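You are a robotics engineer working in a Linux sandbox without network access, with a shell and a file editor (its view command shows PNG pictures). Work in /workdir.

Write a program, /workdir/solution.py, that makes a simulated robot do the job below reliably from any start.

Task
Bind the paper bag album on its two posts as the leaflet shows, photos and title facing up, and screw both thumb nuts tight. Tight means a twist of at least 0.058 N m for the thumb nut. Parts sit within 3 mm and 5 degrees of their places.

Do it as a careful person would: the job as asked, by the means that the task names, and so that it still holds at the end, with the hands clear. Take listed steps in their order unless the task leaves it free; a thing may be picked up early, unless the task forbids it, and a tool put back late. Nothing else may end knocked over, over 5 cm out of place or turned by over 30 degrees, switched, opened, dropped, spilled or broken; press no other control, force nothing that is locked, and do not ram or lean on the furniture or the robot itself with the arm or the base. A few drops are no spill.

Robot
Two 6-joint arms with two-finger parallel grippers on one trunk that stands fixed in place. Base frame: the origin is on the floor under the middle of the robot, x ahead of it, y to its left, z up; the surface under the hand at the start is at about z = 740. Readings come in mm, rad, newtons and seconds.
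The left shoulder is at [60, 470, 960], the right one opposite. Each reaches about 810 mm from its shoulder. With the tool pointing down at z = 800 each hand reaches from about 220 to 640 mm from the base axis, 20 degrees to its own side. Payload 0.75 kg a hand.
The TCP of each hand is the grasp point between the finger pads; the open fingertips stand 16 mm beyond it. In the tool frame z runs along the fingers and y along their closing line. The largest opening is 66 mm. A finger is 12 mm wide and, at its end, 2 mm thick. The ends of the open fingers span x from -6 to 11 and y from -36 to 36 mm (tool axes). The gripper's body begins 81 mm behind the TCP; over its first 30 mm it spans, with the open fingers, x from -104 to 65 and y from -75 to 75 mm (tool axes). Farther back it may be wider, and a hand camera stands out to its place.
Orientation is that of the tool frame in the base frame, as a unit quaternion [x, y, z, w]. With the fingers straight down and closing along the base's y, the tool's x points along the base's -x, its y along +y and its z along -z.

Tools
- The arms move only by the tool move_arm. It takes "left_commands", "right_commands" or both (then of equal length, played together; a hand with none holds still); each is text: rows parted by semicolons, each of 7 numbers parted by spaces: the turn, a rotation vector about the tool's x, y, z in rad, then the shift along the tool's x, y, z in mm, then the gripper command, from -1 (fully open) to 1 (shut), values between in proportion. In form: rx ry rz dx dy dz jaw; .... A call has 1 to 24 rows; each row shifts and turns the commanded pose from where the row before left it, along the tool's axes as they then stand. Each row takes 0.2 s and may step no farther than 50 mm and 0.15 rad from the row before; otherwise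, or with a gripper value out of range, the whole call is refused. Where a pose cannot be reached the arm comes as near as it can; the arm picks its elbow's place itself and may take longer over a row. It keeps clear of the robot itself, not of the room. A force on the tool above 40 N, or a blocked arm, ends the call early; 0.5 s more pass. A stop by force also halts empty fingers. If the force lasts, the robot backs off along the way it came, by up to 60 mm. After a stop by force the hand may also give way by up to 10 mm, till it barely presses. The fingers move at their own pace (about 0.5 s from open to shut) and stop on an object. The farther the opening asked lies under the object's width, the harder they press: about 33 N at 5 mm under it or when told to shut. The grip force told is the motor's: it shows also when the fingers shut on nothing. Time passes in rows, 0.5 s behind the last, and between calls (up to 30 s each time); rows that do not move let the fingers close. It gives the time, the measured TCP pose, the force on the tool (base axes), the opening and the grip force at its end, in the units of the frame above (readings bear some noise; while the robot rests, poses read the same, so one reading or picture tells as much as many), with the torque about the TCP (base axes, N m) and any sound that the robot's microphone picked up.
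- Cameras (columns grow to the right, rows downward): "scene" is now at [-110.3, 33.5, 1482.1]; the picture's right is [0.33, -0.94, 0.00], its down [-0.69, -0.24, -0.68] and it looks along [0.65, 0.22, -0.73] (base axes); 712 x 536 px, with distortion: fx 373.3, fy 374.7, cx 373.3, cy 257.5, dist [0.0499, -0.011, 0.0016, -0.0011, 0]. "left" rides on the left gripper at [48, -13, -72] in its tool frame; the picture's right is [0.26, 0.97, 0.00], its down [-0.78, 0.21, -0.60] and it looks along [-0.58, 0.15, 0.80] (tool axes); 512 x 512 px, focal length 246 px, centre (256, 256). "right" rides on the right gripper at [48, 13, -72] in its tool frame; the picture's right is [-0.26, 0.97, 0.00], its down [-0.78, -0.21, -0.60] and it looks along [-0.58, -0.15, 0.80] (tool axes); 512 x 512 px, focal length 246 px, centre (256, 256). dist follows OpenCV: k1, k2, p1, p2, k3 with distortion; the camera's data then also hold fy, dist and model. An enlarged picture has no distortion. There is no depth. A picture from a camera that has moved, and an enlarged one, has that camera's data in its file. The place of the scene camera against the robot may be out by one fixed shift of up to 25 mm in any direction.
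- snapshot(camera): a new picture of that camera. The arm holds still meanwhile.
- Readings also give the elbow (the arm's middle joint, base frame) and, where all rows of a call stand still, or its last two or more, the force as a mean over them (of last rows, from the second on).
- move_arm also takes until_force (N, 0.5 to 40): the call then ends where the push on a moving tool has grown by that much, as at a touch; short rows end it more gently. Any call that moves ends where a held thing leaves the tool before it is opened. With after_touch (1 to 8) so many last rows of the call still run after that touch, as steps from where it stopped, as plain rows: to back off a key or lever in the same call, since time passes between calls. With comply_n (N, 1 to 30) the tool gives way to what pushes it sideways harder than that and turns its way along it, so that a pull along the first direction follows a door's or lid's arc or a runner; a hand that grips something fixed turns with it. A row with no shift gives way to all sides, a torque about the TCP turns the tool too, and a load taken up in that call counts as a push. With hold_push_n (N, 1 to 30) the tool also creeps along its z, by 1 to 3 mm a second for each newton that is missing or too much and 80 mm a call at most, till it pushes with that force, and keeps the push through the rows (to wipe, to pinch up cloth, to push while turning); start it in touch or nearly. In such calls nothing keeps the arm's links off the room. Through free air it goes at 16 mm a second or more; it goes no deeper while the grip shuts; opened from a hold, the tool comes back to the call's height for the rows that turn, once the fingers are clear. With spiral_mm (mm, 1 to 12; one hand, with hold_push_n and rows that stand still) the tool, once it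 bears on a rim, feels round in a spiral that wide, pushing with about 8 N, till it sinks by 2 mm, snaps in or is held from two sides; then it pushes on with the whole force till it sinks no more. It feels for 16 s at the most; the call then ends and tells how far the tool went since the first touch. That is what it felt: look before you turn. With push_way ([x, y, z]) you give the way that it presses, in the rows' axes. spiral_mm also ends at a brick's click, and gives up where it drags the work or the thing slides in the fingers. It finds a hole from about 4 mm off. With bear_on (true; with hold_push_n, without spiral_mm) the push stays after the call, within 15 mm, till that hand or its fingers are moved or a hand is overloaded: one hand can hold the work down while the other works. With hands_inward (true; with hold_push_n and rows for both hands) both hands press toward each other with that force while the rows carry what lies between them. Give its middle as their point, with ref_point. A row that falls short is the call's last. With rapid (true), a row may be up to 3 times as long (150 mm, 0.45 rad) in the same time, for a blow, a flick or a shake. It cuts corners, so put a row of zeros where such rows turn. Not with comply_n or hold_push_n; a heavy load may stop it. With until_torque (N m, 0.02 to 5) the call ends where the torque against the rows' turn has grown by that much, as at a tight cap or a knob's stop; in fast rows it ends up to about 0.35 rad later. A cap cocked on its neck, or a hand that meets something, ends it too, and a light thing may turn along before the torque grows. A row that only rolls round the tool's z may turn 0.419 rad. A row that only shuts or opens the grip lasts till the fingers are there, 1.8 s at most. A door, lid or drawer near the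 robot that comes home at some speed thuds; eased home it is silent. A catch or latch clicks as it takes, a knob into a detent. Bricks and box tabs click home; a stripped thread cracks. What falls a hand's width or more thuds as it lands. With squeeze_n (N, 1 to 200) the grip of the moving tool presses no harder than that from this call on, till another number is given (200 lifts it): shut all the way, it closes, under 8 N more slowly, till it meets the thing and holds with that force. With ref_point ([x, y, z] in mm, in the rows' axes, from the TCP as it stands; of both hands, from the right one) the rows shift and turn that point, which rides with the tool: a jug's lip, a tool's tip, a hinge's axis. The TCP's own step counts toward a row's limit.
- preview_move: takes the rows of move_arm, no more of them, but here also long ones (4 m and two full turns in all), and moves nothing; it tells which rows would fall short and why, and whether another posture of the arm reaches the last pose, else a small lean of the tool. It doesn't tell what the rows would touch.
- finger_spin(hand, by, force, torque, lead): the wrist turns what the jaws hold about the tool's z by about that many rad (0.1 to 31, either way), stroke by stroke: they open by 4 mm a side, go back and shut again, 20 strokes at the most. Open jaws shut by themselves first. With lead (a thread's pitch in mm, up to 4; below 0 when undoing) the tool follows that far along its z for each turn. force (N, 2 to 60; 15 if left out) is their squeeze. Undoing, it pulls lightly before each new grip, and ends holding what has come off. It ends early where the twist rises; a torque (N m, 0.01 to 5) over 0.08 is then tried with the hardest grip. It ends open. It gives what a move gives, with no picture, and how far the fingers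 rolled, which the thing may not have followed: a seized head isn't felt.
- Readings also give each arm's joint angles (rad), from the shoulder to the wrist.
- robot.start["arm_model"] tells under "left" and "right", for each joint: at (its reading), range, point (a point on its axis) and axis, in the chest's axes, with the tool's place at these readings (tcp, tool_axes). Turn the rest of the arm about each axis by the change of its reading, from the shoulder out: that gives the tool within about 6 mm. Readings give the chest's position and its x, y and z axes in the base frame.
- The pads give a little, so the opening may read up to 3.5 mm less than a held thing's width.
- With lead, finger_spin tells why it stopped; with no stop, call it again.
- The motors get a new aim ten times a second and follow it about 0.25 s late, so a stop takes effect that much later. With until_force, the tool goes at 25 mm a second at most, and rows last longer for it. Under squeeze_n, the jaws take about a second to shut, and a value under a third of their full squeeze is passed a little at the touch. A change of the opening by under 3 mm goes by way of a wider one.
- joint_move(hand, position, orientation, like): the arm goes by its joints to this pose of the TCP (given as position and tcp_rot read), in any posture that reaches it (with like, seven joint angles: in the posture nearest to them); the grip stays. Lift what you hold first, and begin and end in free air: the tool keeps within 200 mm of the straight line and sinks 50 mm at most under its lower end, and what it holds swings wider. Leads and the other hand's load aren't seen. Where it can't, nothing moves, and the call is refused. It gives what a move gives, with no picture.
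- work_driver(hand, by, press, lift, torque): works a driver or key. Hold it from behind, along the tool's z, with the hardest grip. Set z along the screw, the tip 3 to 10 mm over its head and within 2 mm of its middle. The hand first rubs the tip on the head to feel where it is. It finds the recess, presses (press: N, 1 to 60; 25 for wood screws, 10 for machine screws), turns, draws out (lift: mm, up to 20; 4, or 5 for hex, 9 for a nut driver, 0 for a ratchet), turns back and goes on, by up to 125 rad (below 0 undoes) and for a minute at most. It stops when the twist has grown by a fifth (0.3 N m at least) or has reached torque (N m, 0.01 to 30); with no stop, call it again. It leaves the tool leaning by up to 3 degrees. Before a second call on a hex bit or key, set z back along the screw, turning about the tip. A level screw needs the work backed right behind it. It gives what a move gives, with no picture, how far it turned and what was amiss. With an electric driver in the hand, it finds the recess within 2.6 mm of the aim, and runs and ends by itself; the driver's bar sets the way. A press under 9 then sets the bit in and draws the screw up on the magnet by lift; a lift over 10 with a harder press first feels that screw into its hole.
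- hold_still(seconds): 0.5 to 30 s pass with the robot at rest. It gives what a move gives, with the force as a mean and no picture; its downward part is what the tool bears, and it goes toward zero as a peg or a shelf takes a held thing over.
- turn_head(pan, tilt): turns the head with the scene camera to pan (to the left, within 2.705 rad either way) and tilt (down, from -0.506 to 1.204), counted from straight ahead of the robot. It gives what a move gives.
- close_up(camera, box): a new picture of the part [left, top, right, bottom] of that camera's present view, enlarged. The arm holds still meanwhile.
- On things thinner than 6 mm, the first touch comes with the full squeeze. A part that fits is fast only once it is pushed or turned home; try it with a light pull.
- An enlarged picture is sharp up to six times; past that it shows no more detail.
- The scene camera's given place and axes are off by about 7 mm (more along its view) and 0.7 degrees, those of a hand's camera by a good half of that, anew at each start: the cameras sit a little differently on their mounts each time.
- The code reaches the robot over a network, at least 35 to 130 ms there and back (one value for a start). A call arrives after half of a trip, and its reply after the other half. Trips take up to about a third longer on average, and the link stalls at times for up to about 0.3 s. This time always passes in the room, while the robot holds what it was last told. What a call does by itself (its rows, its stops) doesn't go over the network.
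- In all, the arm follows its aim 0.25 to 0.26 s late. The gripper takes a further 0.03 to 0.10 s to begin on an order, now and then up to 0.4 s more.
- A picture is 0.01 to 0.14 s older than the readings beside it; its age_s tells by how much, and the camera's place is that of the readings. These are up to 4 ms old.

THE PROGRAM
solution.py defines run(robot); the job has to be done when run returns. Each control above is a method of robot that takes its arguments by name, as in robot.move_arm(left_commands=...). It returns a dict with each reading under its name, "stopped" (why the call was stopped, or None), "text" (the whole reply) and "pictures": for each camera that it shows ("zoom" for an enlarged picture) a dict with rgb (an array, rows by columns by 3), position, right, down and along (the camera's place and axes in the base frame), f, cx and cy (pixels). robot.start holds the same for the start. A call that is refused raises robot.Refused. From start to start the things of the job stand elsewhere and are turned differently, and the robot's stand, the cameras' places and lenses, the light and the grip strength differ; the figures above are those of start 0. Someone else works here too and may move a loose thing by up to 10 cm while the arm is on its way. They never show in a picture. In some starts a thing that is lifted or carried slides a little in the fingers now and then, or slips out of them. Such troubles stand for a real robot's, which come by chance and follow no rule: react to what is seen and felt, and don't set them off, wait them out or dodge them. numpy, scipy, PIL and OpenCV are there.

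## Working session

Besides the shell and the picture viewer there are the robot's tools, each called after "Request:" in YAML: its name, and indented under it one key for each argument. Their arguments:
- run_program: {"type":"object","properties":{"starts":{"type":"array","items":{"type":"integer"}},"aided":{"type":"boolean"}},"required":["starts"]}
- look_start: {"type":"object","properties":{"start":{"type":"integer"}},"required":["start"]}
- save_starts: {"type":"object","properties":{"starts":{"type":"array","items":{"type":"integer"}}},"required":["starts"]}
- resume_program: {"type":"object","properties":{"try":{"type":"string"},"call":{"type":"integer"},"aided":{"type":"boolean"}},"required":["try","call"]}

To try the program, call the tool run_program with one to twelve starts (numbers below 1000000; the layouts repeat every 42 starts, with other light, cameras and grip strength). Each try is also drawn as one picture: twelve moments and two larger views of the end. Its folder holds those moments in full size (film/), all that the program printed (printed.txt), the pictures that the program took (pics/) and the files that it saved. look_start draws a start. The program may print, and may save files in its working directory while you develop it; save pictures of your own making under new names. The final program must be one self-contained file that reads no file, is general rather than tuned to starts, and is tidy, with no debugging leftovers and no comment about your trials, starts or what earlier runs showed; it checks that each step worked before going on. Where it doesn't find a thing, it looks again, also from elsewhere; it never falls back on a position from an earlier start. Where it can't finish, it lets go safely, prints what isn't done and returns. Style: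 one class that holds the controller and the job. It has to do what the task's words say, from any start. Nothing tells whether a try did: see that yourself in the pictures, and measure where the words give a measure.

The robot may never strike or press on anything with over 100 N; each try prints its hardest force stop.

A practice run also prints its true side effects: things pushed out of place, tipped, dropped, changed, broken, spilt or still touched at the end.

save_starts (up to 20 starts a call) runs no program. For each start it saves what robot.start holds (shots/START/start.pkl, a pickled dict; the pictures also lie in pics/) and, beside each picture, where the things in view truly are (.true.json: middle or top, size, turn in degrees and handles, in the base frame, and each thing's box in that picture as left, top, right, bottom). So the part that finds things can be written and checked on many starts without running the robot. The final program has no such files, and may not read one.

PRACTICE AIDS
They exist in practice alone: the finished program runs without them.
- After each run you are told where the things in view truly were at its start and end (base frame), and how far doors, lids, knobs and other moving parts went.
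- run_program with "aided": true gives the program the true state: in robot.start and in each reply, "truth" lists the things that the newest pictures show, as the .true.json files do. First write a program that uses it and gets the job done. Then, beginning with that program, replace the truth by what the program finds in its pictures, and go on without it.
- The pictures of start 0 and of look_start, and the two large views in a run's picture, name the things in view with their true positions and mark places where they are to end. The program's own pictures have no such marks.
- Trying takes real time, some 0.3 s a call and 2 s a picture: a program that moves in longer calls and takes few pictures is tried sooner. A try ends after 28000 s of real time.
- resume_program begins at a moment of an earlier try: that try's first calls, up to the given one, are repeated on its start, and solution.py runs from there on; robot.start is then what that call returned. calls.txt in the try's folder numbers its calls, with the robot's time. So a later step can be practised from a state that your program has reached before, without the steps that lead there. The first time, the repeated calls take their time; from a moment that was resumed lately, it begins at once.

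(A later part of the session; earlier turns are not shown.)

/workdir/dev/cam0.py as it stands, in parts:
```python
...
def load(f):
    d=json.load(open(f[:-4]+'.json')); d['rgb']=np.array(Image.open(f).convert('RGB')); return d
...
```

View /workdir/start0/pics/000_scene.png

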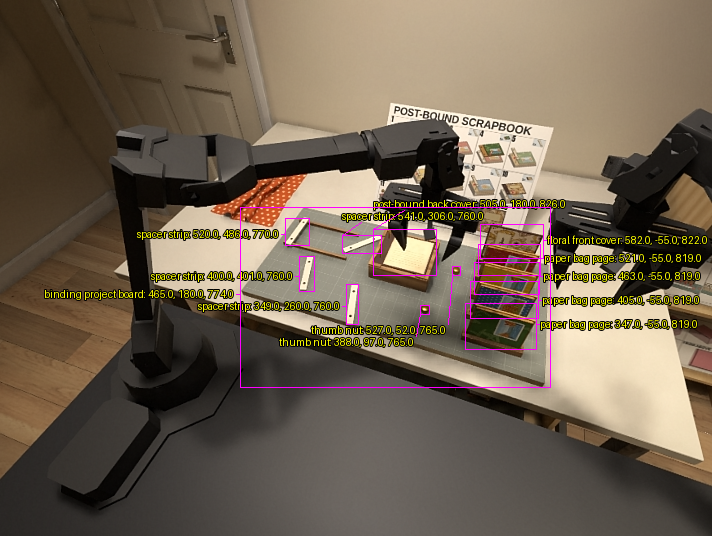

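```bash
cd /workdir; ls runs/004_start0/pics runs/005_start0/pics runs/006_start0/pics | head -80; cat dev/show.py dev/mont.py; cat shots/0/pics/*scene.true.json | head -c 3000
```

```text
runs/004_start0/pics:
000_left.json
000_left.png
000_right.json
000_right.png
000_scene.json
000_scene.png
002_scene.json
002_scene.png
003_zoom.json
003_zoom.png
004_zoom.json
004_zoom.png
005_zoom.json
005_zoom.png
006_zoom.json
006_zoom.png
007_zoom.json
007_zoom.png
008_zoom.json
008_zoom.png
009_zoom.json
009_zoom.png
010_zoom.json
010_zoom.png

runs/005_start0/pics:
000_left.json
000_left.png
000_right.json
000_right.png
000_scene.json
000_scene.png
074_left.json
074_left.png
076_left.json
076_left.png
078_left.json
078_left.png
081_left.json
081_left.png
083_left.json
083_left.png
085_left.json
085_left.png
087_left.json
087_left.png
090_left.json
090_left.png
092_left.json
092_left.png

runs/006_start0/pics:
000_left.json
000_left.png
000_right.json
000_right.png
000_scene.json
000_scene.png
004_zoom.json
004_zoom.png
005_zoom.json
005_zoom.png
006_zoom.json
006_zoom.png
008_left.json
008_left.png
009_zoom.json
009_zoom.png
011_left.json
011_left.png
012_zoom.json
012_zoom.png
015_left.json
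015_left.png
016_zoom.json
016_zoom.png
018_left.json
018_left.png
019_zoom.json
import sys,pickle,numpy as np,cv2
from PIL import Image
def tile(ims,cols,out='/tmp/m.png',scale=1):
    H=max(i.shape[0] for i in ims); W=max(i.shape[1] for i in ims)
    rows=(len(ims)+cols-1)//cols; o=np.zeros((H*rows,W*cols,3),np.uint8)
    for k,i in enumerate(ims):
        if i.ndim==2: i=np.dstack([i]*3)
        o[k//cols*H:k//cols*H+i.shape[0],k%cols*W:k%cols*W+i.shape[1]]=i
    if scale!=1: o=cv2.resize(o,None,fx=scale,fy=scale,interpolation=cv2.INTER_AREA if scale<1 else cv2.INTER_CUBIC)
    Image.fromarray(o).save(out)
def label(im,t):
    im=np.ascontiguousarray(im).copy(); cv2.putText(im,str(t),(4,16),0,0.55,(0,255,255),1,cv2.LINE_AA); return im
if __name__=='__main__':
    L=pickle.load(open(f'/workdir/runs/{sys.argv[1]}/log.pkl','rb'))
    idx=[int(a) for a in sys.argv[4:]] or [i for i,l in enumerate(L) if i and l[2].get('pictures')]
    tile([label(list(L[i][2]['pictures'].values())[0]['rgb'],i) for i in idx],int(sys.argv[2]),scale=float(sys.argv[3]))
import sys
from PIL import Image, ImageDraw
def mont(files, out, cols=2, scale=1.0):
    ims=[Image.open(f).convert('RGB') for f in files]
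    W=int(max(i.size[0] for i in ims)*scale);H=int(max(i.size[1] for i in ims)*scale)
    rows=(len(ims)+cols-1)//cols
    o=Image.new('RGB',(W*cols,H*rows))
    for i,im in enumerate(ims):
        im=im.resize((int(im.size[0]*scale),int(im.size[1]*scale)),Image.LANCZOS)
        ImageDraw.Draw(im).text((3,3),'/'.join(files[i].split('/')[-3:]).replace('pics/',''),fill=(0,255,255))
        o.paste(im,((i%cols)*W,(i//cols)*H))
    o.save(out)
if __name__=='__main__':
    mont(sys.argv[4:],sys.argv[1],int(sys.argv[2]),float(sys.argv[3]))
{"time_s": 0.0, "things": [{"name": "paper bag page", "centre": [521.0, -55.0, 819.0], "size": [122.0, 110.0, 8.0], "yaw": -180.0, "tilt": 91, "foot_top_z": [758.0, 880.0], "box": [478, 244, 540, 275]}, {"name": "spacer strip", "centre": [541.0, 306.0, 760.0], "size": [16.0, 110.0, 4.0], "yaw": -132.0, "tilt": 0, "foot_top_z": [758.0, 762.0], "box": [342, 235, 381, 253]}, {"name": "paper bag page", "centre": [347.0, -55.0, 819.0], "size": [122.0, 110.0, 8.0], "yaw": -180.0, "tilt": 91, "foot_top_z": [758.0, 880.0], "box": [465, 303, 536, 349]}, {"name": "spacer strip", "centre": [349.0, 260.0, 760.0], "size": [16.0, 110.0, 4.0], "yaw": -75.0, "tilt": 0, "foot_top_z": [758.0, 762.0], "box": [346, 284, 358, 324]}, {"name": "paper bag page", "centre": [463.0, -55.0, 819.0], "size": [122.0, 110.0, 8.0], "yaw": -180.0, "tilt": 91, "foot_top_z": [758.0, 880.0], "box": [474, 262, 539, 294]}, {"name": "spacer strip", "centre": [400.0, 401.0, 760.0], "size": [16.0, 110.0, 4.0], "yaw": -74.0, "tilt": 0, "foot_top_z": [758.0, 762.0], "box": [299, 256, 314, 291]}, {"name": "paper bag page", "centre": [405.0, -55.0, 819.0], "size": [122.0, 110.0, 8.0], "yaw": -180.0, "tilt": 91, "foot_top_z": [758.0, 880.0], "box": [470, 281, 538, 318]}, {"name": "spacer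 strip", "centre": [520.0, 486.0, 770.0], "size": [16.0, 110.0, 4.0], "yaw": -90.0, "tilt": 0, "foot_top_z": [768.0, 772.0], "box": [285, 218, 309, 245]}, {"name": "floral front cover", "centre": [582.0, -55.0, 822.0], "size": [128.0, 116.0, 4.0], "yaw": -22.0, "tilt": 90, "foot_top_z": [758.0, 886.0], "box": [480, 224, 543, 258]}, {"name": "thumb nut", "centre": [527.0, 52.0, 765.0], "size": [18.0, 18.0, 13.0], "yaw": -136.0, "tilt": 0, "foot_top_z": [758.0, 771.0], "box": [452, 266, 460, 275]}, {"name": "thumb nut", "centre": [388.0, 97.0, 765.0], "size": [18.0, 18.0, 13.0], "yaw": 17.0, "tilt": 0, "foot_top_z": [758.0, 771.0], "box": [420, 305, 429, 314]}, {"name": "post-bound back cover", "centre": [505.0, 180.0, 826.0], "size": [128.0, 116.0, 47.0], "yaw": -90.0, "tilt": 0, "foot_top_z": [803.0, 850.0], "box": [373, 229, 436, 275]}, {"name": "binding project board", "centre": [465.0, 180.0, 774.0], "size": [690.0, 330.0, 68.0], "yaw": -90.0, "tilt": 0, "foot_top_z": [740.0, 808.0], "box": [240, 207, 550, 387]}]}
```

```bash
cd /workdir; python3 dev/mont.py /tmp/m.png 3 0.8 runs/006_start0/pics/004_zoom.png runs/006_start0/pics/005_zoom.png runs/006_start0/pics/006_zoom.png runs/006_start0/pics/008_left.png runs/006_start0/pics/011_left.png runs/006_start0/pics/018_left.png; ls runs/006_start0/pics | grep png
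```

```text
000_left.png
000_right.png
000_scene.png
004_zoom.png
005_zoom.png
006_zoom.png
008_left.png
009_zoom.png
011_left.png
012_zoom.png
015_left.png
016_zoom.png
018_left.png
019_zoom.png
```

View /tmp/m.png

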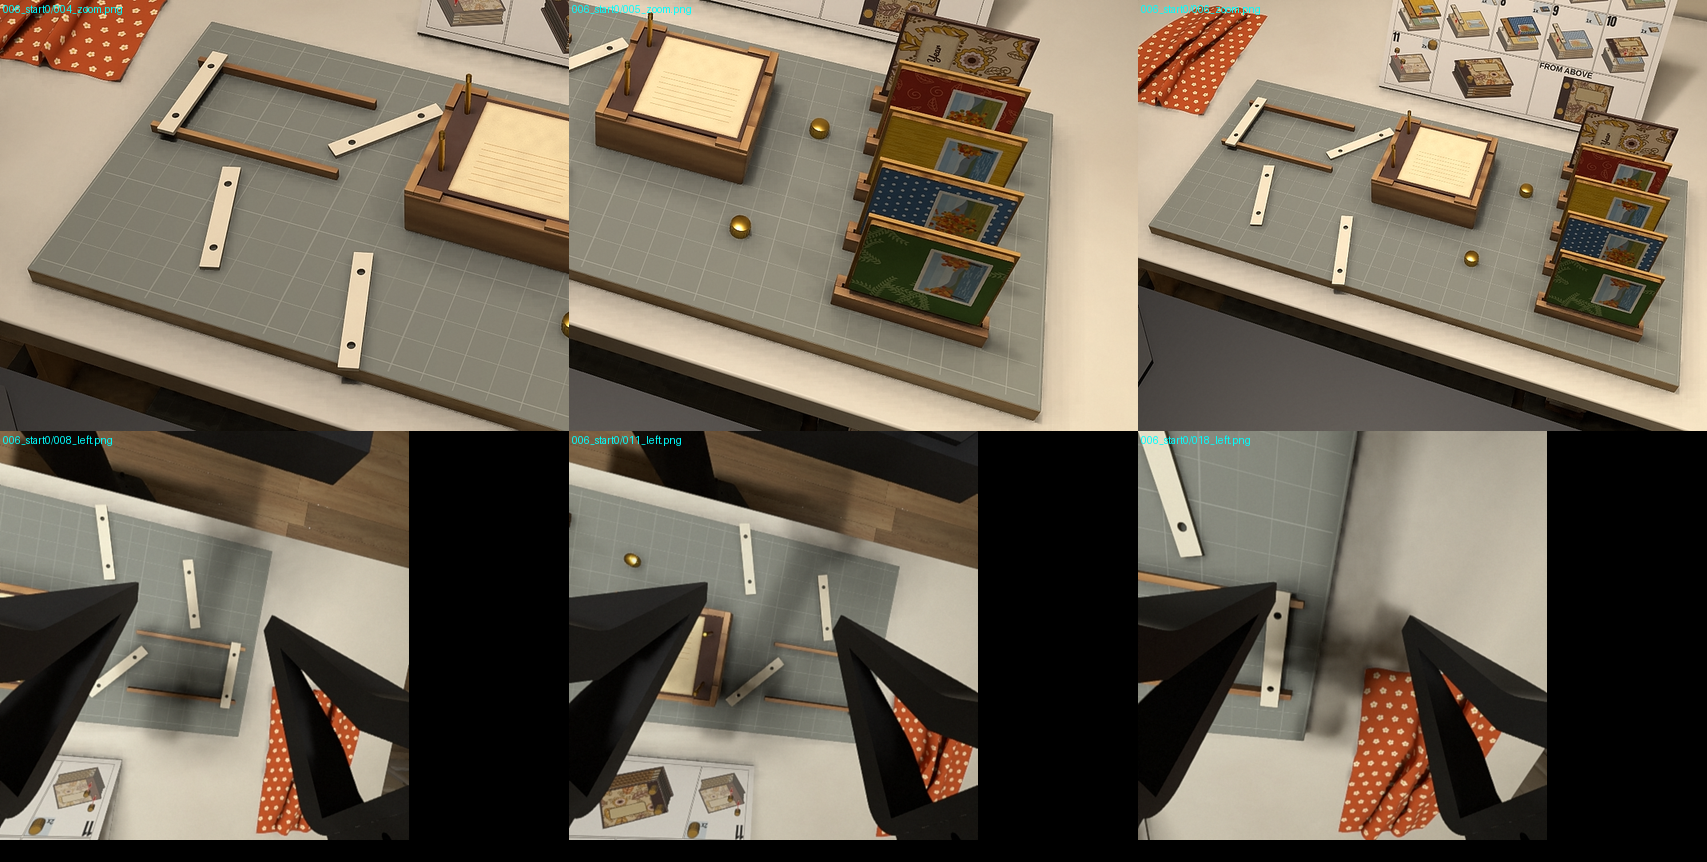

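```bash
cd /workdir; cat solution.py | head -60; python3 - <<'E'
import pickle,numpy as np
s=pickle.load(open('shots/3/start.pkl','rb'))
print([k for k in s])
print({k:v for k,v in s['pictures']['left'].items() if k!='rgb'})
print({k:v for k,v in s['pictures']['scene'].items() if k!='rgb'})
print(s['arm_model']['left'])
import glob
print(np.array([list(pickle.load(open(f'shots/{i}/start.pkl','rb'))['chest position'])+list(pickle.load(open(f'shots/{i}/start.pkl','rb'))['chest axes'][0]) for i in range(8)]))
E
tail -5 runs/009_start8/calls.txt | cut -c1-300
```

```text
import sys; sys.path.insert(0,'/workdir/dev')
from lib0 import *
def run(robot):
    b=Bot(robot); out={}
    h='left'; K=Kin(robot.start,h)
    p=[450,300,900.]
    r=b.call('joint_move',hand=h,position=p,orientation=[0,1,0,0]); b.cmd[h]=(np.array(p),DOWN)
    print(r['text'][:400])
    q0,_=K.ik(*b.cmd[h],jq(b,h))
    for j in (0,3,4):
        rec=[]; p0=b.pose(h)[0]; J=K.fk(q0,True)[2][:3,j]
        seq=np.r_[np.arange(0,.018,.001),[.018]*3,np.arange(.018,0,-.001),[0]*3]
        for d in seq:
            b.go(h,*K.fk(q0+d*np.eye(6)[j]),quiet=True)
            rec.append([d,(b.pose(h)[0]-p0)@J/(J@J)])
        out[j]=np.array(rec)
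        rec=[]; p0=b.pose(h)[0]
        for d in np.r_[np.arange(0,.016,.001),np.arange(.016,0,-.001)]:
            rows=[]
            for a in (.012,-.009,.006,-.004,0):
                P=K.fk(q0+(d+a)*np.eye(6)[j]); rows+=b.rows(h,*P,-1,n=1); b.cmd[h]=P
            b.call('move_arm',left_commands=';'.join(rows))
            rec.append([d,(b.pose(h)[0]-p0)@J/(J@J)])
        out[j+10]=np.array(rec)
    pickle.dump(out,open('out.pkl','wb'))
['stopped', 'text', 't', 'left_position', 'left_tcp_rot', 'left_ft_force', 'left_ft_torque', 'left_grip_width', 'left_gripper_force', 'left_joint angles', 'left_elbow', 'right_position', 'right_tcp_rot', 'right_ft_force', 'right_ft_torque', 'right_grip_width', 'right_gripper_force', 'right_joint angles', 'right_elbow', 'chest position', 'chest axes', 'head pan, tilt', 'pictures', 'arm_model']
{'position': array([ 272.1,  138.3, 1084.8]), 'right': array([-0.2552,  0.9668,  0.0099]), 'down': array([0.7789, 0.1995, 0.5945]), 'along': array([ 0.5729,  0.1595, -0.804 ]), 'f': 246.2, 'cx': 256.0, 'cy': 256.0, 'age_s': 0.024}
{'position': array([-116.,   31., 1474.]), 'right': array([ 0.3219, -0.9468,  0.    ]), 'down': array([-0.7419, -0.2522, -0.6212]), 'along': array([ 0.5882,  0.2   , -0.7836]), 'f': 369.7, 'cx': 373.3, 'cy': 257.5, 'fy': 371.0, 'dist': array([ 0.0499, -0.011 ,  0.0016, -0.0011,  0.    ]), 'model': 'radial', 'age_s': 0.03}
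{'at': [0.8861, 0.19076, 0.0, 1.48493, 0.00035, 1.4762, 0.88349], 'range': [[-3.05433, 3.05433], [-1.81514, 1.22173], [0.0, 0.0], [0.03491, 3.10669], [-3.05433, 3.05433], [-1.8326, 2.19911], [-3.05433, 3.05433]], 'point': [[60.0, 470.0, -48.0], [60.0, 470.0, 0.0], [60.0, 470.0, 0.0], [133.0, 380.6, 283.3], [258.7, 226.5, 262.3], [321.6, 149.5, 251.8], [320.9, 150.3, 147.1]], 'axis': [[0.0, 0.0, -1.0], [0.7747, 0.6324, 0.0], [0.0, 0.0, 0.0], [0.7747, 0.6324, 0.0], [-0.6289, 0.7704, 0.1048], [0.7746, 0.6324, -0.0003], [0.0068, -0.0079, 0.9999]], 'slides': [False, False, False, False, False, False, False], 'tcp': [320.3, 151.1, 52.1], 'tool_axes': [[-1.0, 0.0019, 0.006], [0.002, 1.0, 0.0079], [-0.006, 0.0079, -1.0]]}
[[ 1.000e-01  0.000e+00  9.600e+02  1.000e+00  4.000e-04  0.000e+00]
 [ 1.000e-01 -1.000e-01  9.599e+02  1.000e+00  4.000e-04  0.000e+00]
 [ 1.000e-01 -1.000e-01  9.599e+02  1.000e+00  4.000e-04  0.000e+00]
 [ 0.000e+00 -1.000e-01  9.601e+02  1.000e+00  0.000e+00  0.000e+00]
 [ 0.000e+00 -0.000e+00  9.599e+02  1.000e+00  0.000e+00  0.000e+00]
 [ 1.000e-01 -0.000e+00  9.599e+02  1.000e+00  0.000e+00  0.000e+00]
 [ 1.000e-01 -0.000e+00  9.601e+02  1.000e+00  0.000e+00  0.000e+00]
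 [-0.000e+00  1.000e-01  9.600e+02  1.000e+00  0.000e+00  0.000e+00]]
219 251.6 s move_arm
220 253.2 s move_arm
221 254.8 s move_arm
222 256.4 s move_arm
223 258.0 s move_arm
```

```bash
cd /workdir; python3 - <<'E'
import pickle,numpy as np
np.set_printoptions(linewidth=250,precision=1,suppress=True)
for r in ('009_start8','009_start13'):
    o=pickle.load(open(f'runs/{r}/out.pkl','rb'))
    for k in (0,3,4): print(k,o[k][:,1]*1000)
E
grep -n "dq\|sag" -r /tmp/*.py 2>/dev/null | head -20
```

```text
0 [-0.9 -1.  -1.1 -1.1 -1.2 -1.2 -0.4 -0.3  2.1  2.2  4.5  4.6  5.   7.3  9.7 10.  10.  11.1 12.2 12.4 12.4 12.7 12.7 12.7 12.7 12.7 12.  11.7 11.3  8.1  7.9  7.4  7.1  6.5  4.9  3.4  3.1  2.   1.9 -0.2 -0.3 -0.3]
3 [ 0.  -0.5 -0.7 -0.7 -0.7  0.5  0.3  0.6  0.6  0.9  1.4  1.7 12.3 12.3 12.6 14.1 14.4 18.9 19.4 19.6 20.1 20.1 20.6 20.6 20.4 20.4 19.9 19.4 18.9 17.6 17.6 10.5 10.  10.   4.5  4.5  5.   4.8  4.8  4.5  4.8  4.8]
4 [ 0.5  1.1  5.   5.   5.   5.   5.   5.4  7.2  7.7  7.7  8.7  9.4 10.1 11.2 12.1 17.2 17.7 19.3 19.5 19.9 19.9 19.9 20.6 20.1 20.1 19.7 20.6 20.3 20.3 13.8 13.8 14.  14.  14.  13.6 12.9  7.8  7.8  7.3  6.7  6.7]
0 [-0.9 -0.8 -0.9 -1.1 -1.   1.2  1.3  2.1  2.2  2.8  2.6  5.3  5.5  5.5  8.9  9.1 11.  11.  11.3 11.3 11.5 11.4 11.6 11.7 10.9 10.9 11.5 11.4  8.6  8.4  7.   6.3  6.3  3.8  3.5  2.1  1.6  1.   0.8 -0.2 -0.3 -1.1]
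3 [-0.2 -0.2  0.3  0.1  0.6  2.9  3.2  3.7  3.9  3.7 14.4 14.6 14.1 14.1 14.1 14.3 14.3 14.5 14.7 15.4 15.4 16.4 16.4 16.6 16.6 16.8 17.1 17.1 17.1 16.9 16.7 14.2 14.2  5.1  5.1  4.9  5.   5.2  5.2  5.2  5.4  4.7]
4 [ 0.9  1.6  2.5  3.   6.5  6.5  7.   7.6  7.8  8.3  8.9 13.7 13.7 14.1 14.6 15.4 18.1 18.6 18.6 19.3 19.3 19.7 19.7 20.2 19.9 19.9 19.9 19.9 20.6 17.9 17.2 17.2 16.6 16.1 15.  14.8 14.3 13.7  2.4  2.8  3.3  3.8]
```

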